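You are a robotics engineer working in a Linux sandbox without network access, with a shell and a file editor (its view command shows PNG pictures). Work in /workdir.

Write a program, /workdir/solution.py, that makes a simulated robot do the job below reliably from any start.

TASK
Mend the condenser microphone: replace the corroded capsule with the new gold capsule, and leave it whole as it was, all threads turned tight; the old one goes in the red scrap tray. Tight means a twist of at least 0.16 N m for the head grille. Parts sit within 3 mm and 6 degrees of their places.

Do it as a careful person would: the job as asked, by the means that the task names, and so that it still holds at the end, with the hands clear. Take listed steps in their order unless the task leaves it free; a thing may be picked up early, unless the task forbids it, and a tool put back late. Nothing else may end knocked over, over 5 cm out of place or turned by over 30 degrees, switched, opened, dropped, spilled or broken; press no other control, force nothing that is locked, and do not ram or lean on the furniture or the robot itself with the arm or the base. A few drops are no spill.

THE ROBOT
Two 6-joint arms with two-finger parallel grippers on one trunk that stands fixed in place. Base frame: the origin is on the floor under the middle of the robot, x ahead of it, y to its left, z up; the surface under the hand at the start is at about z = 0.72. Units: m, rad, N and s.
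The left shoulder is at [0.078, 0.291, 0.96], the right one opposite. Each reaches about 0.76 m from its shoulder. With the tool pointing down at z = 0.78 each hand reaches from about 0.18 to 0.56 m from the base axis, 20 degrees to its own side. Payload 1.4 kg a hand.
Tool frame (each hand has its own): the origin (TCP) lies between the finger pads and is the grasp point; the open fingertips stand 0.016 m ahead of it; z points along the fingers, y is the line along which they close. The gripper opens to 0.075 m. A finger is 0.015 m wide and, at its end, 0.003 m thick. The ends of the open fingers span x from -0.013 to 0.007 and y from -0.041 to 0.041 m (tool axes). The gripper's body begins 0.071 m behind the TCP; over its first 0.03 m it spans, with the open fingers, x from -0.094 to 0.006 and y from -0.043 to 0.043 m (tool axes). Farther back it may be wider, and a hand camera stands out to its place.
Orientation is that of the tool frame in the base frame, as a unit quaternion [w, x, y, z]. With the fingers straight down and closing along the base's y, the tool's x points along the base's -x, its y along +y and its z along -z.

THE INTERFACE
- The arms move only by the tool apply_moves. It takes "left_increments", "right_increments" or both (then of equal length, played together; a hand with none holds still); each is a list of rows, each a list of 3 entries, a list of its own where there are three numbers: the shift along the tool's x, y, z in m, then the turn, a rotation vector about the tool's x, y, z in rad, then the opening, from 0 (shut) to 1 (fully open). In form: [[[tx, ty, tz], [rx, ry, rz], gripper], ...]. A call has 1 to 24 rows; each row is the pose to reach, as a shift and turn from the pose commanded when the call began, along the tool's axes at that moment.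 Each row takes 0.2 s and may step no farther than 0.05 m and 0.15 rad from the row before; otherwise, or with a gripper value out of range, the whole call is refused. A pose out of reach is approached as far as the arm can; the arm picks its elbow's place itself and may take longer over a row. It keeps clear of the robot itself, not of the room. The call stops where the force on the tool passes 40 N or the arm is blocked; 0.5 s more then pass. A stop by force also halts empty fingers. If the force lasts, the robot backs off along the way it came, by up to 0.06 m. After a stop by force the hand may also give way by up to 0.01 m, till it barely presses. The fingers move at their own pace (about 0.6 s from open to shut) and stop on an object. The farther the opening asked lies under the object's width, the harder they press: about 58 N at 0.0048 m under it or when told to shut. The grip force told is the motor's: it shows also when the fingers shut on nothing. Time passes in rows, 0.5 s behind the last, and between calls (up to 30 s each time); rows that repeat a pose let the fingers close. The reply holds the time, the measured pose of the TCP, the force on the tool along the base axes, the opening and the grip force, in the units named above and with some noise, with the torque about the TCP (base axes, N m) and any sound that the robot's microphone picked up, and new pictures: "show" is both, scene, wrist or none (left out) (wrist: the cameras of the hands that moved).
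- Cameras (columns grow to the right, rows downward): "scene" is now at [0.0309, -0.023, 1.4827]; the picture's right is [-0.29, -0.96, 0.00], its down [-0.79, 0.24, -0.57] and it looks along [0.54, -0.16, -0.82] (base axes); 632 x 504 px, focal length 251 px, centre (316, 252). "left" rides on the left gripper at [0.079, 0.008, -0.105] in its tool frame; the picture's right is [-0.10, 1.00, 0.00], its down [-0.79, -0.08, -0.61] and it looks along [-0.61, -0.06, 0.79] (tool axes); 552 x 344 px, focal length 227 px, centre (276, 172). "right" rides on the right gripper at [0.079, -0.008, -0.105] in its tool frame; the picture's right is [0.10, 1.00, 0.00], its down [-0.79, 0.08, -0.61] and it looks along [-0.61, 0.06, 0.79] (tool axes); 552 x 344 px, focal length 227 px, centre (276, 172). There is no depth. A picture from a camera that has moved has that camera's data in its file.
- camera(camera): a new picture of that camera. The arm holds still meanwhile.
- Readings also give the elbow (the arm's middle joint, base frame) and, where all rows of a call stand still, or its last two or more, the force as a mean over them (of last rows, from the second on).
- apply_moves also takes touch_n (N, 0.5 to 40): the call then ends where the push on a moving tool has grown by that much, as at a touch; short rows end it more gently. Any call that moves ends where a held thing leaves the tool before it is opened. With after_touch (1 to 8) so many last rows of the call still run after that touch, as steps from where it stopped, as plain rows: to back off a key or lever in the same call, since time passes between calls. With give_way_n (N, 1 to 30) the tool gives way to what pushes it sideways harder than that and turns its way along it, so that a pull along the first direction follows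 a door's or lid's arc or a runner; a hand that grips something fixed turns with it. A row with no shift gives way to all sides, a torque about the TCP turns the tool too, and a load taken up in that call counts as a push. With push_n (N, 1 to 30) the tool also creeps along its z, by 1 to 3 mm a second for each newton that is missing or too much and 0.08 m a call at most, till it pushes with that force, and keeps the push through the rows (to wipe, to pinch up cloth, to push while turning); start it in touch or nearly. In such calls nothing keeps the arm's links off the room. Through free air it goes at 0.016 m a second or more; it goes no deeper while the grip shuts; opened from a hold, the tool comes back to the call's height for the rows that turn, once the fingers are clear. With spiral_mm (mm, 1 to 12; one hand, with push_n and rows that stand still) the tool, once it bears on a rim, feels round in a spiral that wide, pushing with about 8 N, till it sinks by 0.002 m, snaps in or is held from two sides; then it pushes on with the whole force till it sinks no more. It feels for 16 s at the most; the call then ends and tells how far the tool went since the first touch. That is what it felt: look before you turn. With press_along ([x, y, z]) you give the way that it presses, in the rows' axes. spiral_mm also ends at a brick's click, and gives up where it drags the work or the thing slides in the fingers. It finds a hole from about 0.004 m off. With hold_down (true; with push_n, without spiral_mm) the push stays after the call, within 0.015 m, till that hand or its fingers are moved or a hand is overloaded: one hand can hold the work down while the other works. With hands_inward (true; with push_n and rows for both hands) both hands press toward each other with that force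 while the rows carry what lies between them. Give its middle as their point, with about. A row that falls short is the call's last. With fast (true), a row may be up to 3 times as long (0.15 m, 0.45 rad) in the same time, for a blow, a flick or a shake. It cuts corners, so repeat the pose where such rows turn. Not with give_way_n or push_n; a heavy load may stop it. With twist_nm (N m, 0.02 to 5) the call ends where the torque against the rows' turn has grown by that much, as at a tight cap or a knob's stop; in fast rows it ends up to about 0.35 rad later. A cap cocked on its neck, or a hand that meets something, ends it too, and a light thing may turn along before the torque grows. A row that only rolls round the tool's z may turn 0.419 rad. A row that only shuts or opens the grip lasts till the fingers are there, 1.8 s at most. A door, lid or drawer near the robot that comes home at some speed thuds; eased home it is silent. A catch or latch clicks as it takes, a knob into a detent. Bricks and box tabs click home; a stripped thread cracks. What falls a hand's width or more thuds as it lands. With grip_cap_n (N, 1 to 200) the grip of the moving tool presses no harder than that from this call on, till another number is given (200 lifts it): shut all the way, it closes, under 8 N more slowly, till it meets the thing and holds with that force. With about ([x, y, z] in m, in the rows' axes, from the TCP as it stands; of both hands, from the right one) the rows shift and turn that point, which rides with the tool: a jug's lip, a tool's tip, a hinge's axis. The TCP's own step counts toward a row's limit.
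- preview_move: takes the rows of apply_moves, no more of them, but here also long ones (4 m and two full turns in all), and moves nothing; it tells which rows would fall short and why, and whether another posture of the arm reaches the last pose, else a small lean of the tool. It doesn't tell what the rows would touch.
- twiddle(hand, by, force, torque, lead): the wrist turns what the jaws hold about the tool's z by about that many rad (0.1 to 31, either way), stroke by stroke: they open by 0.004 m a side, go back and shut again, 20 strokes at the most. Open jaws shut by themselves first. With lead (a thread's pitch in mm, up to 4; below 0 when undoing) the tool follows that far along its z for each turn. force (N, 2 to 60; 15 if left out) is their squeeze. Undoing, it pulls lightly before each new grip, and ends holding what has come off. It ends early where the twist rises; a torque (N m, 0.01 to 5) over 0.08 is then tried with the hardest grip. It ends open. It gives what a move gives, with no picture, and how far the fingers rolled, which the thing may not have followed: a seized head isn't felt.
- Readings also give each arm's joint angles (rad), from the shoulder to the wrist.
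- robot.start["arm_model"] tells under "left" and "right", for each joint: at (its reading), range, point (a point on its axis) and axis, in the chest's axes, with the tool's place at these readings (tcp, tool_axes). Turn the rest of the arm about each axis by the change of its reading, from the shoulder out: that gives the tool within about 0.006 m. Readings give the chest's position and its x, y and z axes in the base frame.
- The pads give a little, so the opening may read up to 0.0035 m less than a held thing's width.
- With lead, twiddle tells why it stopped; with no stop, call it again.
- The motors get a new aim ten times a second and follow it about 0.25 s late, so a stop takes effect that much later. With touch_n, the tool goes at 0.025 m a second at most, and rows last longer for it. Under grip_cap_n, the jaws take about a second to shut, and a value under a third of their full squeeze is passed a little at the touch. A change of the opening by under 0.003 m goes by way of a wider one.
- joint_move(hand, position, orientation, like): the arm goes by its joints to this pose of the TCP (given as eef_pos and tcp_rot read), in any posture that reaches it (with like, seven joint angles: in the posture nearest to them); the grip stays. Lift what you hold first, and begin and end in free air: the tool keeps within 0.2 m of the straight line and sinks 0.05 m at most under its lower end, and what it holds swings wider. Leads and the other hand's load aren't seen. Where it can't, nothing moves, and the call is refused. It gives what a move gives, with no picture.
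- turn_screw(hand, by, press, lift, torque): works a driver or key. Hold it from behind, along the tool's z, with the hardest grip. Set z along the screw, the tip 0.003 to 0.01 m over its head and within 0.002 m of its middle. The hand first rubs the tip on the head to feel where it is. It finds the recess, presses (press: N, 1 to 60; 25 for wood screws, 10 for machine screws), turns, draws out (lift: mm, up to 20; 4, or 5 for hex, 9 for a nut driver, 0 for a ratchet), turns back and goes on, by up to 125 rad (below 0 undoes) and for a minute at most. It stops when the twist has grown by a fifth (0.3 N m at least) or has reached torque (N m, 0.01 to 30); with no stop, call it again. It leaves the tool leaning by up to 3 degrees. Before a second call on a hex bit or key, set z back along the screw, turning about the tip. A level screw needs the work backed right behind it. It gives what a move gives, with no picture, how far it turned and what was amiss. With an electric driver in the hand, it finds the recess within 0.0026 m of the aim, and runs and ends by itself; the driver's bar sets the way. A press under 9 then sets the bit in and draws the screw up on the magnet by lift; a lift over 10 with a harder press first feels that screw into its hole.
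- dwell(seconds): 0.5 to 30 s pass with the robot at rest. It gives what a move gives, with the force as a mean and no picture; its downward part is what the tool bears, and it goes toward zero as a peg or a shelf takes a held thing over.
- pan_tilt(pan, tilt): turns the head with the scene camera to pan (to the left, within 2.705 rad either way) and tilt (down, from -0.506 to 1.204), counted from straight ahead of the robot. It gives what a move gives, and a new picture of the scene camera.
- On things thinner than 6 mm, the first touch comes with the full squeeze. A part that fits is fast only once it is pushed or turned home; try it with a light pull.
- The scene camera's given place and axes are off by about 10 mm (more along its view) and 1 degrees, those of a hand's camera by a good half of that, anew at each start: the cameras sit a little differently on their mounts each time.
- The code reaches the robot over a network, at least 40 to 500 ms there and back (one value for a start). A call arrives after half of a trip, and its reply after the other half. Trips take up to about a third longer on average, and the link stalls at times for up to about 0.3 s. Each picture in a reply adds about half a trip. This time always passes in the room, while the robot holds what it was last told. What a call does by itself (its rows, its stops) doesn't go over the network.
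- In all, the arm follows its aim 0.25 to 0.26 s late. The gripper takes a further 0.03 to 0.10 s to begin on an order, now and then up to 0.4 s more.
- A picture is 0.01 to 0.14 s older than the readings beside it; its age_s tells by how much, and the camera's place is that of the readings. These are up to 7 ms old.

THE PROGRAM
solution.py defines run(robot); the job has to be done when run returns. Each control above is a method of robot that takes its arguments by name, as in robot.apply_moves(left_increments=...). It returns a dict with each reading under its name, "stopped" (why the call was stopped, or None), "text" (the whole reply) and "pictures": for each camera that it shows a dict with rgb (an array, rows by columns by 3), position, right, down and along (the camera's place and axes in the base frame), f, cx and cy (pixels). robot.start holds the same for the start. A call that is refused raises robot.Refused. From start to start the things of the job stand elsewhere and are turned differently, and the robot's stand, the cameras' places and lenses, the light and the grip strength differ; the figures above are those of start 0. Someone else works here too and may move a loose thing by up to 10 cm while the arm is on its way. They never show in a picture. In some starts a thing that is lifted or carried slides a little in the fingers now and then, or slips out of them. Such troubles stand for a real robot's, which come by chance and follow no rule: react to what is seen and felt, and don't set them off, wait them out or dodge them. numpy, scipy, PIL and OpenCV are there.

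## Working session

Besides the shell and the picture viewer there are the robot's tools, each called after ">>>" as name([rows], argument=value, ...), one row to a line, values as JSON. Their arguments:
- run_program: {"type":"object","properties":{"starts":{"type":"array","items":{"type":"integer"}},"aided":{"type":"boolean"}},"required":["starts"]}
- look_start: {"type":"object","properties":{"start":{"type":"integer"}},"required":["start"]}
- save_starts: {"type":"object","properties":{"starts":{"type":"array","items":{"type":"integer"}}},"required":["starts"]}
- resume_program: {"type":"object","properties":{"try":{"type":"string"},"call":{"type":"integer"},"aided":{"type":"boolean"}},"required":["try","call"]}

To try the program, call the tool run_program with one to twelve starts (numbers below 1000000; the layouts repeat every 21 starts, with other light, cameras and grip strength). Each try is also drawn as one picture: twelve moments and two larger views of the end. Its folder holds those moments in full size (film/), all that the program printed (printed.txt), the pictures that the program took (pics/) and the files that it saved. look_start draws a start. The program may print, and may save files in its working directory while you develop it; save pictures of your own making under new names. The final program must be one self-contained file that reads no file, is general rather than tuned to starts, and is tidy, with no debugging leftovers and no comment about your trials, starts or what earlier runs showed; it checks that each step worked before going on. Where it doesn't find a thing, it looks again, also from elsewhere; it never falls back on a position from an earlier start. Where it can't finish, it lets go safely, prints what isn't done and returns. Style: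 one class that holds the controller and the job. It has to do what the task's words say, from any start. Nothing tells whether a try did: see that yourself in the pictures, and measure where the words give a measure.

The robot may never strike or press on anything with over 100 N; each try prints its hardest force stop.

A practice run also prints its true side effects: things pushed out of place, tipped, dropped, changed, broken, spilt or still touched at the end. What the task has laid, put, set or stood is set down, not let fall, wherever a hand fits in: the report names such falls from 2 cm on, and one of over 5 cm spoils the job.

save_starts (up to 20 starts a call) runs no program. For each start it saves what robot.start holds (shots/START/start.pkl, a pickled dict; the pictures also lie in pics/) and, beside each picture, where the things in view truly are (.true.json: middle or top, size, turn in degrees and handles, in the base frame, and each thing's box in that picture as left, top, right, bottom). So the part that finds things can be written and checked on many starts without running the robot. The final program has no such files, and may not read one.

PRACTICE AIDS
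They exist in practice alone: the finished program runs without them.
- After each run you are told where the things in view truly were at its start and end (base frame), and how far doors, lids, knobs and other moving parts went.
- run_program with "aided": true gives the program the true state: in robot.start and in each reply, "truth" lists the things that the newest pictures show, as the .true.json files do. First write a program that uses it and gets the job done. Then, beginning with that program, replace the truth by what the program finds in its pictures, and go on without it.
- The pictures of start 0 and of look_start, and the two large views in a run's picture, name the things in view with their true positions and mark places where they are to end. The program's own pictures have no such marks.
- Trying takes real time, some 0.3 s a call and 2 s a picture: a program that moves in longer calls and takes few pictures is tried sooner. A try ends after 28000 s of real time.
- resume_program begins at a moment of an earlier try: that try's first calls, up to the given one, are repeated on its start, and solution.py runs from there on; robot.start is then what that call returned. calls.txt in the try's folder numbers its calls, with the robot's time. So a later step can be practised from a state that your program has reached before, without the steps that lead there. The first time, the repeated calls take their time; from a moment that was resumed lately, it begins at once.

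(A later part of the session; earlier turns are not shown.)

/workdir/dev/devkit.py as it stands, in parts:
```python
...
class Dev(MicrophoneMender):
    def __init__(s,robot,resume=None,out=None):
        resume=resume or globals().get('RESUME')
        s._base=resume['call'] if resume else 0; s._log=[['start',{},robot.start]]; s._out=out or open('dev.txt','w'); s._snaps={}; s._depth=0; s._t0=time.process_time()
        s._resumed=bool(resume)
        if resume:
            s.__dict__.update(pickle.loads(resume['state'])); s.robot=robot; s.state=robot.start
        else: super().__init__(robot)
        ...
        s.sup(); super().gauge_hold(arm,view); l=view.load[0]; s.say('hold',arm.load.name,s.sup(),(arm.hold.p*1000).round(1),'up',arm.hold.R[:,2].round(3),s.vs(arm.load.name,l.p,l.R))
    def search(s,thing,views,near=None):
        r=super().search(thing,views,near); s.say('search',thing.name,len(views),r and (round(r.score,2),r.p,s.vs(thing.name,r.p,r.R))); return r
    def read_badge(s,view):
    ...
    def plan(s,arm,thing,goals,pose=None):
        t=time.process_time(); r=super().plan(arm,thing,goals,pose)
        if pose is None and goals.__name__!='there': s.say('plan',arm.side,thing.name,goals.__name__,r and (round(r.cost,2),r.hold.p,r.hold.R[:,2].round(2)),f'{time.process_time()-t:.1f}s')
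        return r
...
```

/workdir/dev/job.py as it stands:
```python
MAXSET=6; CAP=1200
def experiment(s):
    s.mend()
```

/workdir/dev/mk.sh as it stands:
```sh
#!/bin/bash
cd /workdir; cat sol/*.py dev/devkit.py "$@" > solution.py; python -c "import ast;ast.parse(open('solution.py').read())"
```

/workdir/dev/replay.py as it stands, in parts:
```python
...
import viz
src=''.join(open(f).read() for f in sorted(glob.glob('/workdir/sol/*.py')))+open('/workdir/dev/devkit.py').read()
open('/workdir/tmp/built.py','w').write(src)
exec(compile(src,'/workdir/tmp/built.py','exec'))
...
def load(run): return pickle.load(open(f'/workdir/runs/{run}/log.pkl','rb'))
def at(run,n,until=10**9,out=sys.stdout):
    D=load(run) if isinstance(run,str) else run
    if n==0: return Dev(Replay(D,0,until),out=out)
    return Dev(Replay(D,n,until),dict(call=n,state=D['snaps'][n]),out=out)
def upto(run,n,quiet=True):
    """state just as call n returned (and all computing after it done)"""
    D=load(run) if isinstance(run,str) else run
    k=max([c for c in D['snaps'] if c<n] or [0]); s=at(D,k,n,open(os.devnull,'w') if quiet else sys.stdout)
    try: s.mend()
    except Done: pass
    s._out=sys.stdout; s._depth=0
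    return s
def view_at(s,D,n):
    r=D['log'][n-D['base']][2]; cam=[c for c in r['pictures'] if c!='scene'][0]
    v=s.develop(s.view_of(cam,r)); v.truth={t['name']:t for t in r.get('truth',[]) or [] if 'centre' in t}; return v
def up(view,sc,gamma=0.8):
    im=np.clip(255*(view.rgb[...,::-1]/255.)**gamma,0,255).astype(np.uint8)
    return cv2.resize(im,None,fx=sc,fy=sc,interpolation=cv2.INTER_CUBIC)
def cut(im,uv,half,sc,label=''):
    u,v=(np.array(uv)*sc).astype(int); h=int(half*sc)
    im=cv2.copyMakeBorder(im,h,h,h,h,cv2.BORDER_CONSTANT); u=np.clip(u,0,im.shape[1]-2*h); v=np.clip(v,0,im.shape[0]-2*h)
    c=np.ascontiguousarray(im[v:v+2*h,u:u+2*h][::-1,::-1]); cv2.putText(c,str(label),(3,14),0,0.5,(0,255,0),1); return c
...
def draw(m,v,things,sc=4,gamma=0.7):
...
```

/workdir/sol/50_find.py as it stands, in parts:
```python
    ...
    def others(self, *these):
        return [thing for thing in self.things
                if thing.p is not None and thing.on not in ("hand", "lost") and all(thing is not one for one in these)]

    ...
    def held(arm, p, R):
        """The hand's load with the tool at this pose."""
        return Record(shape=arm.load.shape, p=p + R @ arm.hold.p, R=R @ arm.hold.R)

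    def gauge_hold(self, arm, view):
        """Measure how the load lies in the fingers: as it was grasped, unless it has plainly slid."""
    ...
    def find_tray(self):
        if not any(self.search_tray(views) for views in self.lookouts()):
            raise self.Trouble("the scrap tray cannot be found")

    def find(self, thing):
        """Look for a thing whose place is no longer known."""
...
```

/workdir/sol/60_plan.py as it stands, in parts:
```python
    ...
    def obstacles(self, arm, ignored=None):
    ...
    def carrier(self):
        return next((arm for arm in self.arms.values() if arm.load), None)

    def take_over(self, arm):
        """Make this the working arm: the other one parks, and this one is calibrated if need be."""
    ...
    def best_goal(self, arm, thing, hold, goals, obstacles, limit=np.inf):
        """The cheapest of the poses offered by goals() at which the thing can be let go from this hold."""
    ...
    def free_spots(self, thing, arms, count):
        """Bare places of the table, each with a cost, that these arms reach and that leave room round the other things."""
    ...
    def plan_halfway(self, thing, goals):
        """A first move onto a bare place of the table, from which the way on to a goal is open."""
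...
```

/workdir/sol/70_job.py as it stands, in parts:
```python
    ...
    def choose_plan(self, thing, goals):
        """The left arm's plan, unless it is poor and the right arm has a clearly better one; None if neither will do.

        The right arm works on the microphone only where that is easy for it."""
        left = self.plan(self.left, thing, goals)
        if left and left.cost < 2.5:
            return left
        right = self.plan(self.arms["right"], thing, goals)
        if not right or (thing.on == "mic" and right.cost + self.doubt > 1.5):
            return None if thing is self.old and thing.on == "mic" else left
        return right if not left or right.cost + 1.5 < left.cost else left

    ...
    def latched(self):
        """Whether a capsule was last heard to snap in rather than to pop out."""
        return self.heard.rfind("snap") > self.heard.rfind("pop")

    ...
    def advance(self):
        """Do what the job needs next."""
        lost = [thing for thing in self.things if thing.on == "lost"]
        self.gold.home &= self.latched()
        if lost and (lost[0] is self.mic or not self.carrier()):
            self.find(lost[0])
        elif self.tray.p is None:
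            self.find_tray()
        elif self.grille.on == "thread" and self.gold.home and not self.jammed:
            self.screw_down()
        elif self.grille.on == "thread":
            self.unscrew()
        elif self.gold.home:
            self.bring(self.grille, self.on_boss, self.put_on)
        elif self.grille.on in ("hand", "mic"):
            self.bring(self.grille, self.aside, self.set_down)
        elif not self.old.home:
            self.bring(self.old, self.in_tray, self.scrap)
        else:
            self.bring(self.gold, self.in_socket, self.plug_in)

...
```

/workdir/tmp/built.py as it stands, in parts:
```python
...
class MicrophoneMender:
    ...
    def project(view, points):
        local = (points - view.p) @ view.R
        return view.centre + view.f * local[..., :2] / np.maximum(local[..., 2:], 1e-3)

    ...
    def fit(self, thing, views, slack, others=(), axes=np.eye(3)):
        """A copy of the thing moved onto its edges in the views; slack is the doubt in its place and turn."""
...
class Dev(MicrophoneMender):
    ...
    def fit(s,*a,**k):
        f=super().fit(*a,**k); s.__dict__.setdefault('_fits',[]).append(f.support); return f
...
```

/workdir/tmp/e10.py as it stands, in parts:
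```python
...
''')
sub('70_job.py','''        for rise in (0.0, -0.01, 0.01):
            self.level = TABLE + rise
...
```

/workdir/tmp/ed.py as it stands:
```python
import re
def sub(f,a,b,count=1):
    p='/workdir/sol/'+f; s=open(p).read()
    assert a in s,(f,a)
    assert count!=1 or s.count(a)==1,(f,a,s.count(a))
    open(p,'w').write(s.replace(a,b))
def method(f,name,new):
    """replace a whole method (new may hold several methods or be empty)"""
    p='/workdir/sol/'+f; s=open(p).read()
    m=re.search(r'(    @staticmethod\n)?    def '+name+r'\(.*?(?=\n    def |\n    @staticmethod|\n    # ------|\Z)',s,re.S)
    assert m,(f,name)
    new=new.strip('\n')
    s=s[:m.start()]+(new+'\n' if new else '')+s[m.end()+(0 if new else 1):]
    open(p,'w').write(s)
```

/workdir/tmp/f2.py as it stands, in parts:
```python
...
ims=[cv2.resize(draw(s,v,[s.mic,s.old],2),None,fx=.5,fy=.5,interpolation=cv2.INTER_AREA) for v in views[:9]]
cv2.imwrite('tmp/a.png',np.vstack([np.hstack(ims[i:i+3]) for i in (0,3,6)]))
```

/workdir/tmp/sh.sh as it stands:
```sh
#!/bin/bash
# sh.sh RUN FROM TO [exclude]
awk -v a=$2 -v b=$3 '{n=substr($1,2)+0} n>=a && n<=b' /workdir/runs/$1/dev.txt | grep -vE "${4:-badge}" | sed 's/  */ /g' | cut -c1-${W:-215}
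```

```bash
cd /workdir; cat > tmp/e11.py <<'E'
import sys; sys.path.insert(0,'/workdir/tmp')
from ed import *
sub('70_job.py','''            return None if thing is self.old and thing.on == "mic" else left
''','''            return left
''')
sub('70_job.py','''        lost = [thing for thing in self.things if thing.on == "lost"]
        self.gold.home &= self.latched()
        if lost and (lost[0] is self.mic or not self.carrier()):
            self.find(lost[0])
        elif self.tray.p is None:
            self.find_tray()
        elif self.grille.on == "thread" and self.gold.home''','''        for thing in self.things:
            if thing.on == "lost" and (thing is self.mic or not self.carrier()):
                self.find(thing)
        if self.tray.p is None:
            self.find_tray()
        self.gold.home &= self.latched()
        if self.grille.on == "thread" and self.gold.home''')
sub('70_job.py','''"""Do what the job needs next."""''','''"""Find what has gone astray, then do what the job needs next."""''')
E
python tmp/e11.py
python - <<'E'
s=open('/workdir/dev/devkit.py').read()
s=s.replace("def search(s,thing,views,near=None):\n        r=super().search(thing,views,near)","def search(s,thing,views,near=None,**k):\n        r=super().search(thing,views,near,**k)")
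s=s.replace("s.__dict__.update(pickle.loads(resume['state'])); s.robot=robot; s.state=robot.start","s.__dict__.update(pickle.loads(resume['state'])); s.robot=robot; s.state=robot.start; [a.__dict__.setdefault('jolted',False) for a in s.arms.values()]")
open('/workdir/dev/devkit.py','w').write(s)
E
cat > tmp/f4.py <<'E'
import sys; sys.path.insert(0,'/workdir/dev')
from replay import *
import time
D=load('029_start55'); s=at(D,54)
g=s.best_goal(s.left,s.grille,s.left.hold,s.aside,s.obstacles(s.left)); print(g.p,g.cost, s.free_spots(s.grille,[s.left],8))
D=load('029_start57'); s=at(D,78)
print(s.choose_plan(s.old,s.in_tray)); t=time.time()
pl,there=s.plan_halfway(s.old,s.in_tray); print(pl.arm.side,pl.cost,pl.hold,there(),time.time()-t)
o=s.plan(s.arms['right'],s.old,s.in_tray,Record(p=there()[0][1],R=there()[0][2])); print(o.cost,o.hold)
s.take_over(s.arms['right']); print(s.arms['right'].shift)
for run,n in (('028_start21',62),('028_start32',74),('028_start48',62),('029_start68',85)):
    D=load(run); s=at(D,n); s.take_over(s.arms['right']); print(run,s.arms['right'].shift)
E
python tmp/f4.py | cut -c1-260
```

```text
[0.34   0.2    0.7474] 1.961941967901524 [(np.float64(1.87877260836796), array([0.34  , 0.2   , 0.7141])), (np.float64(1.9331298184838432), array([0.4   , 0.16  , 0.7141])), (np.float64(1.964473990141708), array([0.38  , 0.58  , 0.7141])), (np.float64(2.384445
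[78 t=237] plan left corroded capsule in_tray None 2.2s
[78 t=237] plan right corroded capsule in_tray (np.float64(2.94), array([-0.002,  0.   ,  0.004]), array([-0.87, -0.2 , -0.44])) 0.4s
None
[78 t=237] plan_halfway corroded capsule 
left 1.250177655754684 namespace(p=array([-0.002,  0.   ,  0.004]), R=array([[-0.    ,  0.9394, -0.3429],
       [ 1.    ,  0.    ,  0.    ],
       [ 0.    , -0.3429, -0.9394]]), cost=np.float64(1.887379141862766e-16)) [(np.float64(0.4943353154368223), array([0.36 , 0.   , 0.747]), array([[1., 0., 0.],
       [0., 1., 0.],
       [0., 0., 1.]]))] 0.5115785598754883
0.6620882319909072 namespace(p=array([-0.002,  0.   ,  0.004]), R=array([[-0.    , -0.995 ,  0.0998],
       [-1.    ,  0.    ,  0.    ],
       [-0.    , -0.0998, -0.995 ]]), cost=np.float64(0.22500000000000012))
[79 t=245]  go    p [0.2516 0.4498 0.9719] z [ 0.175  0.004 -0.985] dq [-16 -21 -18  19 -21 -20] roll -0.606 F [0.5, -0.7, -2.4] w 0.0703
[92 t=289]  search microphone 13 (np.float64(0.45), array([0.5006, 0.1953, 0.718 ]), 'T[0.516, 0.189, 0.777] y-102.0 t0 d[-14.5   6.7  -2.5] yaw-0 tilt0.9')
[92 t=289]  search microphone 13 None
[92 t=289]  search microphone 13 (np.float64(0.51), array([0.4946, 0.1837, 0.726 ]), 'T[0.516, 0.189, 0.777] y-102.0 t0 d[-21.7  -6.1   5.5] yaw-0 tilt0.8')
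[92 t=289]  search microphone 13 None
[92 t=289]  search microphone 13 (np.float64(0.53), array([0.4934, 0.183 , 0.7282]), 'T[0.516, 0.189, 0.777] y-102.0 t0 d[-23.   -7.2   7.7] yaw-0 tilt1.3')
[92 t=289]  search microphone 13 None
[92 t=289]  search microphone 13 None
[ 0.0352 -0.0031 -0.0073]
[63 t=177]  go    p [0.2493 0.4521 0.9717] z [ 0.183  0.005 -0.983] dq [ -5 -14 -28  26 -14  14] roll -0.668 F [-0.1, -1.2, -1.8] w 0.0703
[76 t=215]  search microphone 13 (np.float64(0.74), array([0.3347, 0.1219, 0.7193]), 'T[0.329, 0.124, 0.777] y-41.0 t0 d[ 6.2 -2.5 -1.2] yaw0 tilt0.7')
028_start21 [ 0.0035  0.0044 -0.0014]
[75 t=228]  go    p [0.2489 0.4497 0.973 ] z [ 0.179  0.005 -0.984] dq [ -6 -15 -22  16 -20 -14] roll -0.667 F [0.1, -0.1, -2.9] w 0.0704
[88 t=271]  search microphone 13 (np.float64(0.75), array([0.5082, 0.1488, 0.7165]), 'T[0.519, 0.149, 0.777] y-57.0 t0 d[-10.2  -1.1  -4. ] yaw0 tilt1.1')
028_start32 [ 0.0098 -0.0057  0.0035]
[63 t=190]  go    p [0.2514 0.4532 0.9761] z [ 0.188  0.013 -0.982] dq [ -4 -20 -15  21 -18  -9] roll -0.614 F [0.7, -0.4, -2.1] w 0.0699
[76 t=231]  search microphone 13 (np.float64(0.6), array([0.4811, 0.0955, 0.7145]), 'T[0.476, 0.101, 0.777] y-57.0 t0 d[ 5.7 -6.  -6. ] yaw0 tilt0.8')
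[76 t=231]  search microphone 13 (np.float64(0.59), array([0.4823, 0.1005, 0.7106]), 'T[0.476, 0.101, 0.777] y-57.0 t0 d[ 7.5 -1.4 -9.9] yaw0 tilt1.6')
[76 t=231]  search microphone 13 (np.float64(0.59), array([0.4806, 0.095 , 0.7163]), 'T[0.476, 0.101, 0.777] y-57.0 t0 d[ 4.7 -6.6 -4.2] yaw0 tilt0.6')
[76 t=231]  search microphone 13 (np.float64(0.61), array([0.4837, 0.1026, 0.7072]), 'T[0.476, 0.101, 0.777] y-57.0 t0 d[  8.9   2.  -13.3] yaw-0 tilt1.3')
[76 t=231]  search microphone 13 None
[76 t=231]  search microphone 13 None
[76 t=231]  search microphone 13 None
028_start48 [-0.0054  0.0034  0.0061]
[86 t=244]  go    p [0.256  0.4545 0.9815] z [ 0.205  0.015 -0.979] dq [ -5 -19  13  15 -10 -11] roll -0.639 F [2.8, 1.3, 1.5] w 0.0701
[99 t=286]  search microphone 13 (np.float64(0.68), array([0.4923, 0.0562, 0.7213]), 'T[0.484, 0.059, 0.777] y-95.0 t0 d[ 8.3 -3.2  0.8] yaw-0 tilt0.4')
029_start68 [-0.0295 -0.0096  0.0044]
```

```bash
cd /workdir; cp -r sol tmp/sol_v5; dev/mk.sh dev/job.py; python -c "import ast;ast.parse(open('solution.py').read())"
```

```text
(no output)
```

>>> run_program(starts=[69,71,74,76,77,78,82,83,84,87,89,99], aided=true)

```text
start 69: the program ran to its end; ended at 1200 s after 456 calls; force stops 0; side effects: mc capsule is still touched; picture: runs/030_start69/film.png
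truly, at the start (base frame, m): microphone body middle [0.476, 0.1, 0.777], turned -58.0 degrees; gold capsule middle [0.655, 0.246, 0.744], turned 177.0 degrees; head grille middle [0.476, 0.1, 0.852], turned -58.0 degrees; red scrap tray top [0.546, -0.258, 0.724], turned -89.0 degrees; capsule holder middle [0.563, 0.27, 0.729], turned -90.0 degrees
truly, at the end (base frame, m): microphone body middle [0.476, 0.102, 0.777], turned -55.0 degrees; gold capsule middle [0.463, 0.108, 0.862], turned 116.0 degrees; head grille middle [0.37, 0.238, 0.753], turned 69.0 degrees; corroded capsule middle [0.54, -0.258, 0.732], turned -83.0 degrees; red scrap tray top [0.546, -0.258, 0.724], turned -89.0 degrees; capsule holder middle [0.563, 0.27, 0.729], turned -90.0 degrees; yellow jack plug middle [0.708, 0.339, 0.727], turned 180.0 degrees; yellow jack plug middle [0.743, 0.339, 0.727], turned 180.0 degrees; red scrap tray middle [0.546, -0.258, 0.732], turned -89.0 degrees; green jack plug middle [0.775, 0.339, 0.727], turned 180.0 degrees; microphone leaflet middle [0.885, -0.01, 0.853], turned -90.0 degrees; green jack plug middle [0.81, 0.339, 0.727], turned 180.0 degrees
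Trying again: the gold capsule does not go into its socket.
Trying again: the gold capsule does not go into its socket.
Trying again: the gold capsule does not go into its socket.
Trying again: the gold capsule does not go into its socket.
Trying again: the gold capsule does not go into its socket.
Trying again: the gold capsule does not go into its socket.
EXC rm, np.vstack([np.linspace(arm.command, end, 6)[1:], end]))
    ~~~~~~~~~^^^^^^^^^^^^^^^^^^^^^^^^^^^^^^^^^^^^^^^^^^^^^^^^^^^^^^^^^^^^^
  File "solution.py", line 272, in play
    reply = self.call("apply_moves", **{arm.side + "_increments": rows}, **options)
  File "solution.py", line 1688, in call
    if s.state['time']>globals().get('CAP',1000) or s.__dict__.get('_setbacks',0)>globals().get('MAXSET',4): raise RuntimeError('dev cap')
                                                                                                             ^^^^^^^^^^^^^^^^^^^^^^^^^^^^^
RuntimeError: dev cap

start 71: the program ran to its end; ended at 434 s after 175 calls; force stops 0; side effects: none; picture: runs/030_start71/film.png
truly, at the start (base frame, m): microphone body middle [0.465, 0.126, 0.777], turned -133.0 degrees; gold capsule middle [0.445, -0.008, 0.744], turned 0.0 degrees; head grille middle [0.465, 0.126, 0.852], turned -133.0 degrees; red scrap tray top [0.441, -0.257, 0.724], turned -88.0 degrees; red scrap tray middle [0.441, -0.257, 0.732], turned -88.0 degrees; capsule holder middle [0.475, 0.248, 0.729], turned -88.0 degrees
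truly, at the end (base frame, m): microphone body middle [0.466, 0.125, 0.777], turned -135.0 degrees; head grille middle [0.466, 0.125, 0.852], turned 3.0 degrees; corroded capsule middle [0.424, -0.221, 0.732], turned -141.0 degrees; red scrap tray top [0.436, -0.254, 0.724], turned -89.0 degrees; red scrap tray middle [0.436, -0.254, 0.732], turned -89.0 degrees; capsule holder middle [0.475, 0.248, 0.729], turned -88.0 degrees
The corroded capsule is in the scrap tray.
The gold capsule is seated.
The grille is screwed back on tight.

start 74: the program ran to its end; ended at 597 s after 203 calls; force stops 0; side effects: none; picture: runs/030_start74/film.png
truly, at the start (base frame, m): microphone body middle [0.519, 0.148, 0.777], turned -58.0 degrees; gold capsule middle [0.546, 0.269, 0.744], turned 46.0 degrees; head grille middle [0.519, 0.148, 0.852], turned -58.0 degrees; red scrap tray top [0.523, -0.172, 0.724], turned -71.0 degrees; capsule holder middle [0.471, 0.342, 0.729], turned -98.0 degrees; red scrap tray middle [0.523, -0.172, 0.732], turned -71.0 degrees; yellow jack plug middle [0.608, 0.389, 0.727], turned 180.0 degrees
truly, at the end (base frame, m): microphone body middle [0.519, 0.146, 0.777], turned -65.0 degrees; head grille middle [0.519, 0.146, 0.852], turned 41.0 degrees; corroded capsule middle [0.545, -0.129, 0.732], turned 17.0 degrees; red scrap tray top [0.524, -0.172, 0.724], turned -71.0 degrees; capsule holder middle [0.471, 0.342, 0.729], turned -98.0 degrees
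The corroded capsule is in the scrap tray.
The gold capsule is seated.
The grille is screwed back on tight.

start 76: the program ran to its end; ended at 455 s after 180 calls; force stops 0; side effects: none; picture: runs/030_start76/film.png
truly, at the start (base frame, m): microphone body middle [0.494, 0.219, 0.777], turned -44.0 degrees; gold capsule middle [0.401, 0.371, 0.744], turned 33.0 degrees; head grille middle [0.494, 0.219, 0.852], turned -44.0 degrees; red scrap tray top [0.414, 0.033, 0.724], turned 73.0 degrees; capsule holder middle [0.483, 0.355, 0.729], turned -107.0 degrees; red scrap tray middle [0.414, 0.033, 0.732], turned 73.0 degrees; yellow jack plug middle [0.608, 0.389, 0.727], turned 180.0 degrees; yellow jack plug middle [0.643, 0.389, 0.727], turned 180.0 degrees; green jack plug middle [0.675, 0.389, 0.727], turned 180.0 degrees
truly, at the end (base frame, m): microphone body middle [0.495, 0.217, 0.777], turned -47.0 degrees; head grille middle [0.495, 0.217, 0.852], turned 88.0 degrees; corroded capsule middle [0.407, 0.037, 0.732], turned -137.0 degrees; red scrap tray top [0.414, 0.033, 0.724], turned 73.0 degrees; capsule holder middle [0.483, 0.355, 0.729], turned -107.0 degrees; yellow jack plug middle [0.608, 0.389, 0.727], turned 180.0 degrees
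Trying again: the grille is not where it was.
The corroded capsule is in the scrap tray.
The gold capsule is seated.
The grille is screwed back on tight.

start 77: the program ran to its end; ended at 575 s after 216 calls; force stops 0; side effects: none; picture: runs/030_start77/film.png
truly, at the start (base frame, m): microphone body middle [0.323, 0.179, 0.777], turned -76.0 degrees; gold capsule middle [0.43, 0.209, 0.728], turned 180.0 degrees; head grille middle [0.323, 0.179, 0.852], turned -76.0 degrees; red scrap tray top [0.454, -0.015, 0.724], turned 58.0 degrees; capsule holder middle [0.418, 0.292, 0.729], turned -96.0 degrees; red scrap tray middle [0.454, -0.015, 0.732], turned 58.0 degrees; yellow jack plug middle [0.558, 0.339, 0.727], turned 180.0 degrees; yellow jack plug middle [0.593, 0.339, 0.727], turned 180.0 degrees
truly, at the end (base frame, m): microphone body middle [0.324, 0.175, 0.777], turned -84.0 degrees; head grille middle [0.324, 0.175, 0.852], turned 10.0 degrees; corroded capsule middle [0.457, -0.02, 0.732], turned -132.0 degrees; red scrap tray top [0.454, -0.015, 0.724], turned 58.0 degrees; capsule holder middle [0.418, 0.292, 0.729], turned -96.0 degrees; yellow jack plug middle [0.558, 0.339, 0.727], turned 180.0 degrees; yellow session lead middle [0.575, 0.475, 0.723]; yellow jack plug middle [0.593, 0.339, 0.727], turned 180.0 degrees
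Trying again: the microphone is not where it was.
The corroded capsule is in the scrap tray.
The gold capsule is seated.
The grille is screwed back on tight.

start 78: the program ran to its end; ended at 729 s after 275 calls; force stops 0; side effects: none; picture: runs/030_start78/film.png
truly, at the start (base frame, m): microphone body middle [0.542, 0.181, 0.777], turned -103.0 degrees; gold capsule middle [0.567, 0.092, 0.744], turned -96.0 degrees; head grille middle [0.542, 0.181, 0.852], turned -103.0 degrees; red scrap tray top [0.56, -0.256, 0.724], turned -69.0 degrees; capsule holder middle [0.553, 0.293, 0.729], turned -91.0 degrees; red scrap tray middle [0.56, -0.256, 0.732], turned -69.0 degrees
truly, at the end (base frame, m): microphone body middle [0.516, 0.188, 0.777], turned -106.0 degrees; head grille middle [0.516, 0.188, 0.852], turned -162.0 degrees; corroded capsule middle [0.538, -0.261, 0.732], turned 91.0 degrees; red scrap tray top [0.56, -0.256, 0.724], turned -69.0 degrees; capsule holder middle [0.553, 0.293, 0.729], turned -91.0 degrees
The corroded capsule is in the scrap tray.
The gold capsule is seated.
The grille is screwed back on tight.

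start 82: the program ran to its end; ended at 620 s after 244 calls; force stops 0; side effects: none; picture: runs/030_start82/film.png
truly, at the start (base frame, m): microphone body middle [0.516, 0.084, 0.777], turned -71.0 degrees; gold capsule middle [0.358, 0.298, 0.744], turned 45.0 degrees; head grille middle [0.516, 0.084, 0.852], turned -71.0 degrees; red scrap tray top [0.5, -0.158, 0.724], turned -111.0 degrees; capsule holder middle [0.491, 0.324, 0.729], turned -61.0 degrees; red scrap tray middle [0.5, -0.158, 0.732], turned -111.0 degrees
truly, at the end (base frame, m): microphone body middle [0.496, 0.096, 0.777], turned -71.0 degrees; head grille middle [0.496, 0.096, 0.852], turned -11.0 degrees; corroded capsule middle [0.507, -0.136, 0.739], turned -58.0 degrees; red scrap tray top [0.5, -0.158, 0.724], turned -111.0 degrees; capsule holder middle [0.491, 0.324, 0.729], turned -61.0 degrees; yellow jack plug middle [0.608, 0.39, 0.727], turned -180.0 degrees
The corroded capsule is in the scrap tray.
The gold capsule is seated.
The grille is screwed back on tight.

start 83: the program ran to its end; ended at 465 s after 184 calls; force stops 0; side effects: none; picture: runs/030_start83/film.png
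truly, at the start (base frame, m): microphone body middle [0.37, 0.159, 0.777], turned -144.0 degrees; gold capsule middle [0.472, 0.432, 0.744], turned 83.0 degrees; head grille middle [0.37, 0.159, 0.852], turned -144.0 degrees; red scrap tray top [0.496, -0.188, 0.724], turned -114.0 degrees; capsule holder middle [0.468, 0.32, 0.729], turned -97.0 degrees; red scrap tray middle [0.496, -0.188, 0.732], turned -114.0 degrees; yellow jack plug middle [0.608, 0.389, 0.727], turned 180.0 degrees
truly, at the end (base frame, m): microphone body middle [0.371, 0.159, 0.777], turned -146.0 degrees; head grille middle [0.371, 0.159, 0.852], turned -22.0 degrees; corroded capsule middle [0.491, -0.178, 0.732], turned -117.0 degrees; red scrap tray top [0.495, -0.188, 0.724], turned -115.0 degrees; capsule holder middle [0.468, 0.32, 0.729], turned -97.0 degrees; yellow jack plug middle [0.608, 0.389, 0.727], turned 180.0 degrees; yellow session lead middle [0.625, 0.525, 0.723]; red scrap tray middle [0.495, -0.188, 0.732], turned -115.0 degrees
The corroded capsule is in the scrap tray.
The gold capsule is seated.
The grille is screwed back on tight.

start 84: the program ran to its end; ended at 719 s after 287 calls; force stops 0; side effects: none; picture: runs/030_start84/film.png
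truly, at the start (base frame, m): microphone body middle [0.328, 0.123, 0.777], turned -42.0 degrees; gold capsule middle [0.444, 0.087, 0.744], turned -42.0 degrees; head grille middle [0.328, 0.123, 0.852], turned -42.0 degrees; red scrap tray top [0.437, -0.241, 0.724], turned -109.0 degrees; capsule holder middle [0.439, 0.299, 0.729], turned -61.0 degrees; red scrap tray middle [0.437, -0.241, 0.732], turned -109.0 degrees; yellow jack plug middle [0.558, 0.339, 0.727], turned 180.0 degrees; yellow jack plug middle [0.593, 0.339, 0.727], turned 180.0 degrees
truly, at the end (base frame, m): microphone body middle [0.329, 0.119, 0.777], turned -49.0 degrees; head grille middle [0.329, 0.119, 0.852], turned -99.0 degrees; corroded capsule middle [0.459, -0.207, 0.732], turned 45.0 degrees; red scrap tray top [0.437, -0.241, 0.724], turned -109.0 degrees; capsule holder middle [0.439, 0.299, 0.729], turned -61.0 degrees; red scrap tray middle [0.437, -0.241, 0.732], turned -109.0 degrees; yellow jack plug middle [0.558, 0.339, 0.727], turned 180.0 degrees; yellow session lead middle [0.575, 0.475, 0.723]
The corroded capsule is in the scrap tray.
The gold capsule is seated.
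The grille is screwed back on tight.

start 87: the program ran to its end; ended at 575 s after 218 calls; force stops 0; side effects: none; picture: runs/030_start87/film.png
truly, at the start (base frame, m): microphone body middle [0.524, 0.206, 0.777], turned -106.0 degrees; gold capsule middle [0.536, 0.419, 0.744], turned -11.0 degrees; head grille middle [0.524, 0.206, 0.852], turned -106.0 degrees; red scrap tray top [0.536, 0.058, 0.724], turned 14.0 degrees; capsule holder middle [0.563, 0.351, 0.729], turned -87.0 degrees; red scrap tray middle [0.536, 0.058, 0.732], turned 14.0 degrees
truly, at the end (base frame, m): microphone body middle [0.524, 0.206, 0.777], turned -108.0 degrees; head grille middle [0.524, 0.206, 0.852], turned -18.0 degrees; corroded capsule middle [0.523, 0.06, 0.732], turned -62.0 degrees; red scrap tray top [0.536, 0.058, 0.724], turned 14.0 degrees; capsule holder middle [0.563, 0.351, 0.729], turned -87.0 degrees
The corroded capsule is in the scrap tray.
The gold capsule is seated.
The grille is screwed back on tight.

start 89: the program ran to its end; ended at 619 s after 204 calls; force stops 0; side effects: none; picture: runs/030_start89/film.png
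truly, at the start (base frame, m): microphone body middle [0.5, 0.049, 0.777], turned -96.0 degrees; gold capsule middle [0.478, -0.055, 0.744], turned -145.0 degrees; head grille middle [0.5, 0.049, 0.852], turned -96.0 degrees; red scrap tray top [0.479, -0.298, 0.724], turned -88.0 degrees; red scrap tray middle [0.479, -0.298, 0.732], turned -88.0 degrees; capsule holder middle [0.488, 0.232, 0.729], turned -102.0 degrees
truly, at the end (base frame, m): microphone body middle [0.482, 0.06, 0.777], turned -97.0 degrees; head grille middle [0.482, 0.06, 0.852], turned -4.0 degrees; corroded capsule middle [0.496, -0.298, 0.732], turned -91.0 degrees; red scrap tray top [0.479, -0.298, 0.724], turned -88.0 degrees; red scrap tray middle [0.479, -0.298, 0.732], turned -88.0 degrees; capsule holder middle [0.488, 0.232, 0.729], turned -102.0 degrees
The corroded capsule is in the scrap tray.
The gold capsule is seated.
The grille is screwed back on tight.

start 99: the program ran to its end; ended at 791 s after 287 calls; force stops 0; side effects: none; picture: runs/030_start99/film.png
truly, at the start (base frame, m): microphone body middle [0.542, 0.181, 0.777], turned -103.0 degrees; gold capsule middle [0.567, 0.092, 0.744], turned -96.0 degrees; head grille middle [0.542, 0.181, 0.852], turned -103.0 degrees; red scrap tray top [0.561, -0.256, 0.724], turned -69.0 degrees; capsule holder middle [0.553, 0.294, 0.729], turned -91.0 degrees; red scrap tray middle [0.561, -0.256, 0.732], turned -69.0 degrees
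truly, at the end (base frame, m): microphone body middle [0.513, 0.194, 0.777], turned -101.0 degrees; head grille middle [0.513, 0.194, 0.852], turned 66.0 degrees; corroded capsule middle [0.552, -0.257, 0.732], turned 95.0 degrees; red scrap tray top [0.561, -0.256, 0.724], turned -69.0 degrees; capsule holder middle [0.553, 0.294, 0.729], turned -91.0 degrees
Trying again: the grille slipped out of the fingers.
Trying again: the left arm was stopped: None.
Trying again: the left arm was stopped: None.
The corroded capsule is in the scrap tray.
The gold capsule is seated.
The grille is screwed back on tight.
```

```bash
cd /workdir; grep -nE "ADVANCE|!!|plan " runs/030_start69/dev.txt | cut -c1-200 | head -30
```

```text
7:[14 t=42] == ADVANCE [('micr', 'table', False), ('gril', 'thread', False), ('corr', 'mic', False), ('gold', 'table', False)] cpu 13
38:[54 t=160] == ADVANCE [('micr', 'table', False), ('gril', 'hand', False), ('corr', 'mic', False), ('gold', 'table', False)] cpu 14
48:[62 t=176] == ADVANCE [('micr', 'table', False), ('gril', 'table', False), ('corr', 'mic', False), ('gold', 'table', False)] cpu 15
49:[62 t=176] plan left corroded capsule in_tray None 2.1s
50:[62 t=176] plan right corroded capsule in_tray (np.float64(1.07), array([-0.002,  0.   ,  0.004]), array([-0.72,  0.  , -0.7 ])) 0.5s
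78:[96 t=269] == ADVANCE [('micr', 'table', False), ('gril', 'table', False), ('corr', 'tray', True), ('gold', 'table', False)] cpu 26
79:[96 t=269] plan left gold capsule in_socket (np.float64(4.44), array([-0.002,  0.   ,  0.004]), array([-0.05, -0.39, -0.92])) 1.4s
80:[96 t=269] plan right gold capsule in_socket None 0.1s
152:[154 t=425] !! Setback the gold capsule does not go into its socket
155:[155 t=428] == ADVANCE [('micr', 'table', False), ('gril', 'table', False), ('corr', 'tray', True), ('gold', 'hand', False)] cpu 31
218:[198 t=530] !! Setback the gold capsule does not go into its socket
221:[199 t=532] == ADVANCE [('micr', 'table', False), ('gril', 'table', False), ('corr', 'tray', True), ('gold', 'hand', False)] cpu 35
293:[252 t=674] !! Setback the gold capsule does not go into its socket
296:[253 t=676] == ADVANCE [('micr', 'table', False), ('gril', 'table', False), ('corr', 'tray', True), ('gold', 'hand', False)] cpu 39
378:[307 t=812] !! Setback the gold capsule does not go into its socket
381:[308 t=814] == ADVANCE [('micr', 'table', False), ('gril', 'table', False), ('corr', 'tray', True), ('gold', 'hand', False)] cpu 45
448:[354 t=927] !! Setback the gold capsule does not go into its socket
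451:[355 t=930] == ADVANCE [('micr', 'table', False), ('gril', 'table', False), ('corr', 'tray', True), ('gold', 'hand', False)] cpu 50
521:[409 t=1077] !! Setback the gold capsule does not go into its socket
524:[410 t=1080] == ADVANCE [('micr', 'table', False), ('gril', 'table', False), ('corr', 'tray', True), ('gold', 'hand', False)] cpu 54
```

```bash
cd /workdir; n=$(grep "plan left gold" runs/030_start69/dev.txt | head -1 | sed 's/\[\([0-9]*\) .*/\1/'); tmp/sh.sh 030_start69 $n $((n+62))
```

```text
[96 t=269] lies_in_tray -> True
[96 t=269] == ADVANCE [('micr', 'table', False), ('gril', 'table', False), ('corr', 'tray', True), ('gold', 'table', False)] cpu 26
[96 t=269] plan left gold capsule in_socket (np.float64(4.44), array([-0.002, 0. , 0.004]), array([-0.05, -0.39, -0.92])) 1.4s
[96 t=269] plan right gold capsule in_socket None 0.1s
[97 t=275] go p [ 0.2594 -0.4538 0.9817] z [ 0.211 -0.022 -0.977] dq [-17 -17 12 22 -13 -19] roll -0.646 F [2.5, -1.0, 1.6] w 0.0745
[97 t=275] pick left gold capsule 
[98 t=280] go 0.054 p [0.6228 0.2477 0.8171] z [ 0.38 -0.003 -0.925] dq [ 1 27 -21 -25 19 16] roll 1.508 F [-6.4, -0.4, 0.8] w 0.054
[99 t=280] track gold capsule True sup 0.94 moved [ 1.7 0.7 -3.2] T[0.655, 0.246, 0.744] y177.0 t0 d[ 1.6 8. -6. ] yaw176 tilt0.2
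[100 t=283] come_down 0.06 p [0.6559 0.2503 0.7575] z [ 0.398 0.005 -0.918] dq [ 0 14 -13 0 10 4] roll 1.519 F [-2.6, 0.2, 0.8] w 0.054
[101 t=284] track gold capsule True sup 0.83 moved [0.5 2.4 0.1] T[0.655, 0.246, 0.744] y177.0 t0 d[ 2.1 10.4 -6. ] yaw176 tilt0.5
[103 t=294] settle 0.0018 2 miss [-1.1 -0.1 -1.3] p [0.6565 0.2545 0.7505] z [ 0.39 0.014 -0.921] dq [ 0 -2 4 -3 0 0] roll 1.525 F [2.5, -0.6, 0.3] w 0.054
[104 t=295] track gold capsule True sup 0.84 moved [-0.5 -1.7 1.4] T[0.655, 0.246, 0.744] y177.0 t0 d[ 1.6 8.7 -4.5] yaw176 tilt0.8
[106 t=305] settle 0.0018 2 miss [ 0.3 -0.2 2.4] p [0.6547 0.2529 0.7482] z [ 0.386 0.012 -0.923] dq [ 0 -6 -6 5 -1 -1] roll 1.532 F [0.9, -0.2, 0.0] w 0.054
[107 t=306] track gold capsule True sup 0.84 moved [-0. -0.1 -0.1] T[0.655, 0.246, 0.744] y177.0 t0 d[ 1.5 8.6 -4.7] yaw176 tilt1.0
[108 t=308] grasp gold capsule p [0.6549 0.2524 0.7484] z [ 0.387 0.012 -0.922] dq [ 0 -6 -5 6 -1 -2] roll 1.532 F [0.7, 0.5, 0.4] w 0.0326
[109 t=311] lift 0.06 p [0.6512 0.2522 0.799 ] z [ 0.372 0.012 -0.928] dq [ 0 -15 -17 9 -1 -1] roll 1.532 F [0.4, -0.5, -1.6] w 0.0326
[110 t=312] hold gold capsule sup 0.83 [-5.1 -0.7 11.4] up [ 0.056 -0.367 -0.929] T[0.65, 0.246, 0.795] y177.0 t1 d[ 6.6 12.1 -13.6] yaw-176 tilt5.1
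[110 t=312] plug_in left 
[110 t=312] approach_mic left 0.045 0.113
[111 t=316] go p [0.4811 0.1166 0.9003] z [ 0.106 -0.326 -0.939] dq [ 4 -32 2 28 -22 -16] roll 0.754 F [6.2, -1.5, -0.3] w 0.0326
[112 t=317] hold gold capsule sup 0.79 [-4.8 -1.1 11.1] up [ 0.063 -0.382 -0.922] T[0.478, 0.112, 0.895] y116.0 t4 d[ 8.9 2.5 -12.5] yaw125 tilt2.7
[112 t=317] track microphone True sup 0.72 moved [-0.3 -7.8 1.3] T[0.476, 0.102, 0.777] y-55.0 t0 d[ 1.6 3.9 -1.2] yaw-0 tilt0.6
[113 t=320] come_down 0.027 p [0.472 0.1131 0.8848] z [ 0.097 -0.361 -0.927] dq [ 1 0 -7 -3 -22 -12] roll 0.728 F [-2.6, 0.6, -0.7] w 0.0326
[113 t=320] enter left 0.113
[115 t=330] settle 0.002 2 miss [-0.5 -0.2 -1.5] p [0.4745 0.1095 0.8844] z [ 0.115 -0.386 -0.915] dq [ 1 -6 -2 -3 -4 2] roll 0.715 F [2.2, 0.3, 0.6] w 0.0326
[116 t=330] hold gold capsule sup 0.74 [-5.2 -1.4 11.3] up [ 0.067 -0.385 -0.921] T[0.471, 0.103, 0.88] y113.0 t5 d[ 10.2 3. -13.1] yaw121 tilt1.2
[116 t=330] track microphone True sup 0.70 moved [ 1.2 2.1 -1.2] T[0.476, 0.102, 0.777] y-55.0 t0 d[ 2.5 5.9 -2.4] yaw-0 tilt0.4
[117 t=336] trim 0.113 foot [ 3.4 -1.5 124.4] miss [ 0.27 -0.61] p [0.4749 0.1103 0.884 ] z [ 0.117 -0.38 -0.918] dq [ 0 -5 -3 0 -3 1] roll 0.716 F [2.6, -0.2, -0.6] w 0.0326
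[118 t=338] lower 0.0174 foot [ -0.3 -0.2 111.1] p [0.4724 0.1111 0.871 ] z [ 0.09 -0.373 -0.924] dq [ 1 29 -3 0 -3 2] roll 0.716 F [-0.3, -0.1, 1.4] w 0.0326
[119 t=340] press 2 foot [ -0.8 0.1 109.2] p [0.472 0.1114 0.8691] z [ 0.086 -0.371 -0.925] dq [ 0 26 3 0 12 -2] roll 0.716 F [-1.4, 0.1, 0.4] w 0.0326
[120 t=345] wiggle foot [ -3.4 2.9 106.1] p [0.4699 0.1134 0.8661] z [ 0.077 -0.355 -0.932] dq [ -1 21 3 -11 -2 -2] roll 0.716 F [-2.9, 0.3, 0.9] w 0.0326
[121 t=347] press 4 foot [ -4.7 4. 101.6] p [0.469 0.1142 0.8617] z [ 0.069 -0.35 -0.934] dq [ 0 32 8 0 26 -5] roll 0.715 F [-1.9, 0.6, 4.7] w 0.0326
[122 t=348] press 6 foot [ -4.6 4.5 100.7] p [0.469 0.1147 0.8607] z [ 0.068 -0.348 -0.935] dq [ 1 51 15 1 44 -7] roll 0.714 F [-0.9, 0.2, 7.4] w 0.0326
[123 t=350] press 9 foot [ -4.8 4.8 100. ] p [0.4689 0.1148 0.8601] z [ 0.068 -0.345 -0.936] dq [ 0 68 26 0 68 -13] roll 0.714 F [-1.9, 1.0, 9.8] w 0.0326
[124 t=352] lift 0.014 p [0.469 0.1132 0.8724] z [ 0.06 -0.351 -0.934] dq [ 0 -17 4 -6 4 0] roll 0.715 F [3.0, -0.7, 0.1] w 0.0326
[125 t=353] hold gold capsule sup 0.80 [-5.6 -1.3 11.8] up [ 0.056 -0.38 -0.923] T[0.465, 0.108, 0.867] y113.0 t7 d[ 10. 2.4 -13.2] yaw121 tilt3.0
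[125 t=353] track microphone True sup 0.61 moved [-0. -1.2 -0.4] T[0.476, 0.102, 0.777] y-55.0 t0 d[ 2.7 4.6 -2.8] yaw-0 tilt0.5
[125 t=353] enter left 0.113
[126 t=358] settle 0.002 2 miss [0.7 0.2 0.3] p [0.4734 0.1095 0.8817] z [ 0.124 -0.378 -0.918] dq [ 0 -4 -10 2 -3 -2] roll 0.74 F [-0.4, 0.1, -0.8] w 0.0326
[127 t=359] hold gold capsule sup 0.79 [-5.8 -1.6 12.1] up [ 0.066 -0.382 -0.922] T[0.47, 0.104, 0.877] y114.0 t5 d[ 11.1 2. -13.5] yaw122 tilt1.2
[127 t=359] track microphone True sup 0.69 moved [ 0. 0.6 -0. ] T[0.476, 0.102, 0.777] y-55.0 t0 d[ 2.7 5.2 -2.9] yaw-0 tilt0.5
[128 t=364] trim 0.113 foot [ 1.5 -0.8 121.6] miss [-0.82 -0.15] p [0.4728 0.1101 0.8816] z [ 0.121 -0.373 -0.92 ] dq [-1 -4 -9 -2 -3 -1] roll 0.74 F [1.0, -0.2, 0.6] w 0.0326
[129 t=366] lower 0.0146 foot [ -2.2 0.2 108.7] p [0.4702 0.1106 0.8689] z [ 0.095 -0.365 -0.926] dq [-1 25 -9 -3 -4 -1] roll 0.74 F [-2.7, 1.4, 0.0] w 0.0326
[130 t=368] press 4 foot [ -4.3 1.6 101.3] p [0.4687 0.1117 0.8617] z [ 0.081 -0.358 -0.93 ] dq [ 0 27 5 4 27 -6] roll 0.739 F [-0.5, 0.6, 4.2] w 0.0326
[131 t=370] press 6 foot [ -4.5 2. 100.2] p [0.4685 0.1119 0.8606] z [ 0.08 -0.355 -0.932] dq [ -1 53 11 5 44 -10] roll 0.739 F [-0.5, 1.4, 6.7] w 0.0326
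[132 t=372] press 9 foot [-4.3 2.5 99.6] p [0.4687 0.1123 0.86 ] z [ 0.08 -0.353 -0.932] dq [ 1 69 23 6 71 -14] roll 0.738 F [-3.2, 0.6, 9.5] w 0.0326
[133 t=374] lift 0.014 p [0.4687 0.1118 0.8711] z [ 0.072 -0.355 -0.932] dq [ 1 -16 -2 -2 1 -3] roll 0.74 F [-0.1, -0.1, -1.3] w 0.0326
[134 t=375] hold gold capsule sup 0.78 [-5.8 -1.5 12.2] up [ 0.051 -0.369 -0.928] T[0.465, 0.106, 0.866] y114.0 t6 d[ 10.2 2.7 -13.7] yaw123 tilt2.6
[134 t=375] track microphone True sup 0.65 moved [ 0. -0.3 -0.1] T[0.476, 0.102, 0.777] y-55.0 t0 d[ 2.8 4.9 -2.9] yaw-0 tilt0.4
[134 t=375] enter left 0.113
[135 t=380] settle 0.002 2 miss [ 0. 0.2 -0.1] p [0.4738 0.1099 0.8823] z [ 0.122 -0.366 -0.923] dq [ 0 -6 -6 -1 -3 0] roll 0.73 F [-0.2, 0.3, -1.1] w 0.0326
[136 t=381] hold gold capsule sup 0.78 [-5.7 -1.5 12. ] up [ 0.066 -0.38 -0.923] T[0.47, 0.104, 0.878] y114.0 t4 d[ 11.3 2.6 -13.8] yaw122 tilt1.4
[136 t=381] track microphone True sup 0.69 moved [ 0.2 0.2 -0.3] T[0.476, 0.102, 0.777] y-55.0 t0 d[ 2.9 5.1 -3.3] yaw-0 tilt0.5
[136 t=381] trim 0.113 foot [ 2.4 -0.7 122.9] miss [-0.26 0.02] p [0.4738 0.1099 0.8824] z [ 0.122 -0.366 -0.923] dq [ 0 -5 -6 -1 -3 0] roll 0.73 F [0.4, -0.4, -0.8] w 0.0326
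[137 t=384] lower 0.0159 foot [ -1.7 0.4 108.5] p [0.471 0.1106 0.8683] z [ 0.092 -0.358 -0.929] dq [ 0 24 -6 -2 -3 1] roll 0.73 F [-3.0, 1.0, 0.8] w 0.0326
[138 t=385] press 4 foot [ -3.4 2.4 101.8] p [0.4698 0.1121 0.8616] z [ 0.08 -0.348 -0.934] dq [ 0 29 5 3 23 -7] roll 0.73 F [0.3, 0.0, 3.6] w 0.0326
[139 t=387] press 6 foot [ -2.8 3.4 101.1] p [0.4703 0.113 0.8609] z [ 0.082 -0.345 -0.935] dq [ 1 53 13 4 43 -9] roll 0.729 F [-0.4, 0.2, 8.0] w 0.0326
[140 t=389] press 9 foot [ -3. 4.1 100.1] p [0.4702 0.1135 0.8599] z [ 0.081 -0.341 -0.937] dq [ 0 68 24 4 67 -14] roll 0.729 F [-3.6, 1.2, 9.0] w 0.0326
[141 t=391] lift 0.014 p [0.4697 0.111 0.8717] z [ 0.073 -0.348 -0.935] dq [ -3 -14 -3 0 6 -1] roll 0.73 F [3.4, 0.4, -0.4] w 0.0326
[142 t=392] hold gold capsule sup 0.70 [-6. -1.6 12.4] up [ 0.055 -0.374 -0.926] T[0.466, 0.106, 0.867] y114.0 t6 d[ 10.4 1.9 -14.4] yaw122 tilt2.3
[142 t=392] track microphone True sup 0.63 moved [-0.2 -0.6 0.5] T[0.476, 0.102, 0.777] y-55.0 t0 d[ 2.7 4.5 -2.8] yaw-0 tilt0.5
[142 t=392] enter left 0.113
[144 t=402] settle 0.002 2 miss [ 1.4 -0.3 2.6] p [0.4723 0.1101 0.8799] z [ 0.115 -0.37 -0.922] dq [-1 -8 -5 -2 -3 3] roll 0.731 F [1.2, -0.6, 0.8] w 0.0326
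[145 t=403] hold gold capsule sup 0.75 [-6.3 -1.5 12.7] up [ 0.056 -0.373 -0.926] T[0.468, 0.104, 0.875] y114.0 t5 d[ 12.2 2.7 -14.1] yaw121 tilt0.7
[145 t=403] track microphone True sup 0.66 moved [ 0.6 1.4 -0.3] T[0.476, 0.102, 0.777] y-55.0 t0 d[ 3.2 5.9 -3.1] yaw-0 tilt0.5
[146 t=408] trim 0.113 foot [ 2.3 -0.9 119.1] miss [ 0.65 -0.42] p [0.4736 0.1108 0.8794] z [ 0.12 -0.366 -0.923] dq [-1 -8 -5 1 -2 3] roll 0.731 F [-0.6, -0.4, 0.0] w 0.0326
[147 t=410] lower 0.0121 foot [ -0.5 -0.9 110.3] p [0.4716 0.1105 0.8709] z [ 0.102 -0.36 -0.927] dq [-3 27 -5 1 -3 3] roll 0.731 F [-2.1, 0.2, 0.7] w 0.0326
[148 t=412] press 2 foot [ -1.2 -0.5 108.7] p [0.471 0.1107 0.8693] z [ 0.099 -0.358 -0.928] dq [-1 27 2 1 12 -1] roll 0.731 F [-0.7, 1.3, 0.9] w 0.0326
[149 t=417] wiggle foot [ -2.8 2.8 104.8] p [0.4698 0.1133 0.8655] z [ 0.092 -0.343 -0.935] dq [ 0 21 1 -5 -2 -1] roll 0.731 F [-1.1, 0.2, 1.6] w 0.0326
[150 t=419] press 4 foot [ -3.8 3.8 100.8] p [0.4691 0.1141 0.8616] z [ 0.084 -0.339 -0.937] dq [ 0 32 9 1 27 -5] roll 0.731 F [0.5, 0.8, 4.5] w 0.0326
[151 t=421] press 6 foot [ -3.4 4.8 100.2] p [0.4695 0.1149 0.8609] z [ 0.085 -0.335 -0.938] dq [ 0 51 16 2 42 -7] roll 0.731 F [0.3, -0.3, 8.1] w 0.0326
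[152 t=423] press 9 foot [-3.8 5.1 99.1] p [0.4691 0.1151 0.8599] z [ 0.083 -0.333 -0.939] dq [ -1 67 26 3 67 -12] roll 0.731 F [-3.4, 1.1, 9.3] w 0.0326
[153 t=425] lift 0.014 p [0.468 0.1143 0.871 ] z [ 0.075 -0.338 -0.938] dq [ 0 -13 -6 0 4 1] roll 0.731 F [-0.7, -0.3, -1.5] w 0.0326
[154 t=425] hold gold capsule sup 0.78 [-6.2 -1.4 12.6] up [ 0.049 -0.381 -0.923] T[0.464, 0.108, 0.866] y114.0 t6 d[ 10.9 3.6 -14.3] yaw122 tilt3.1
[154 t=425] track microphone True sup 0.63 moved [-0.2 -0.2 -0.4] T[0.476, 0.102, 0.777] y-55.0 t0 d[ 3.3 5.5 -3.5] yaw-0 tilt0.6
[154 t=425] !! Setback the gold capsule does not go into its socket
[154 t=425] retreat
[155 t=428] lift 0.0463 False p [0.4688 0.1145 0.9147] z [ 0.07 -0.338 -0.939] dq [ 1 -16 2 -3 -2 2] roll 0.731 F [3.3, -0.7, 0.2] w 0.0326
[155 t=428] == ADVANCE [('micr', 'table', False), ('gril', 'table', False), ('corr', 'tray', True), ('gold', 'hand', False)] cpu 31
[155 t=428] plug_in left 
[155 t=428] approach_mic left 0.045 0.113
[156 t=430] go p [0.4712 0.114 0.9027] z [ 0.087 -0.343 -0.935] dq [ -2 -31 10 -22 -24 4] roll 0.732 F [6.0, -1.9, 0.5] w 0.0326
[157 t=431] hold gold capsule sup 0.80 [-6.4 -1.5 12.9] up [ 0.039 -0.389 -0.92 ] T[0.466, 0.108, 0.897] y114.0 t5 d[ 12.4 3.2 -13.8] yaw122 tilt3.1
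[157 t=431] track microphone True sup 0.69 moved [ 0.6 -0.4 0.6] T[0.476, 0.102, 0.777] y-55.0 t0 d[ 3.6 5.4 -2.8] yaw-0 tilt0.5
[158 t=433] come_down 0.027 p [0.4704 0.1124 0.8819] z [ 0.122 -0.365 -0.923] dq [ -3 -7 -10 -1 -15 4] roll 0.731 F [1.0, -0.1, -1.0] w 0.0326
[158 t=433] enter left 0.113
```

```bash
cd /workdir; cat > tmp/f5.py <<'E'
import sys; sys.path.insert(0,'/workdir/dev')
from replay import *
run=sys.argv[1]; n=int(sys.argv[2])
D=load(run); s=upto(D,n-1); arm=s.carrier(); print(arm.grasped.p,arm.grasped.R[:,2])
v=view_at(s,D,n)
arm.hold=arm.grasped
g=s.held(arm,v.tool_p,v.tool_R)
f0=s.fit(g,[v],[0.004, 0.0007, 0.004, *arm.load.play],s.others(),v.tool_R); print('f0',f0.support,f0.seen,(f0.p-v.tool_p)@v.tool_R,v.tool_R.T@f0.R[:,2])
s.gauge_hold(arm,v)
c=s.project(v,g.p-g.R[:,2]*0.008)
ims=[cut(up(v,6,0.7),c,55,6)]+[cut(draw(s,v,[t],6),c,55,6,l) for t,l in ((g,'grasped'),(f0,'f0'),(v.load[0],'best'))]
cv2.imwrite('tmp/a.png',np.vstack([np.hstack(ims[:2]),np.hstack(ims[2:])]))
E
python tmp/f5.py 030_start69 110
```

```text
[-0.0023 -0.0008  0.0021] [-0.0483 -0.3921 -0.9187]
f0 0.7243189172424039 101.0 [-0.0024 -0.0003  0.0021] [-0.0463 -0.364  -0.9303]
[109 t=311] hold gold capsule sup 0.83 [-5.1 -0.7 11.4] up [ 0.056 -0.367 -0.929] T[0.65, 0.246, 0.795] y177.0 t1 d[  6.6  12.1 -13.6] yaw-176 tilt5.1
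```

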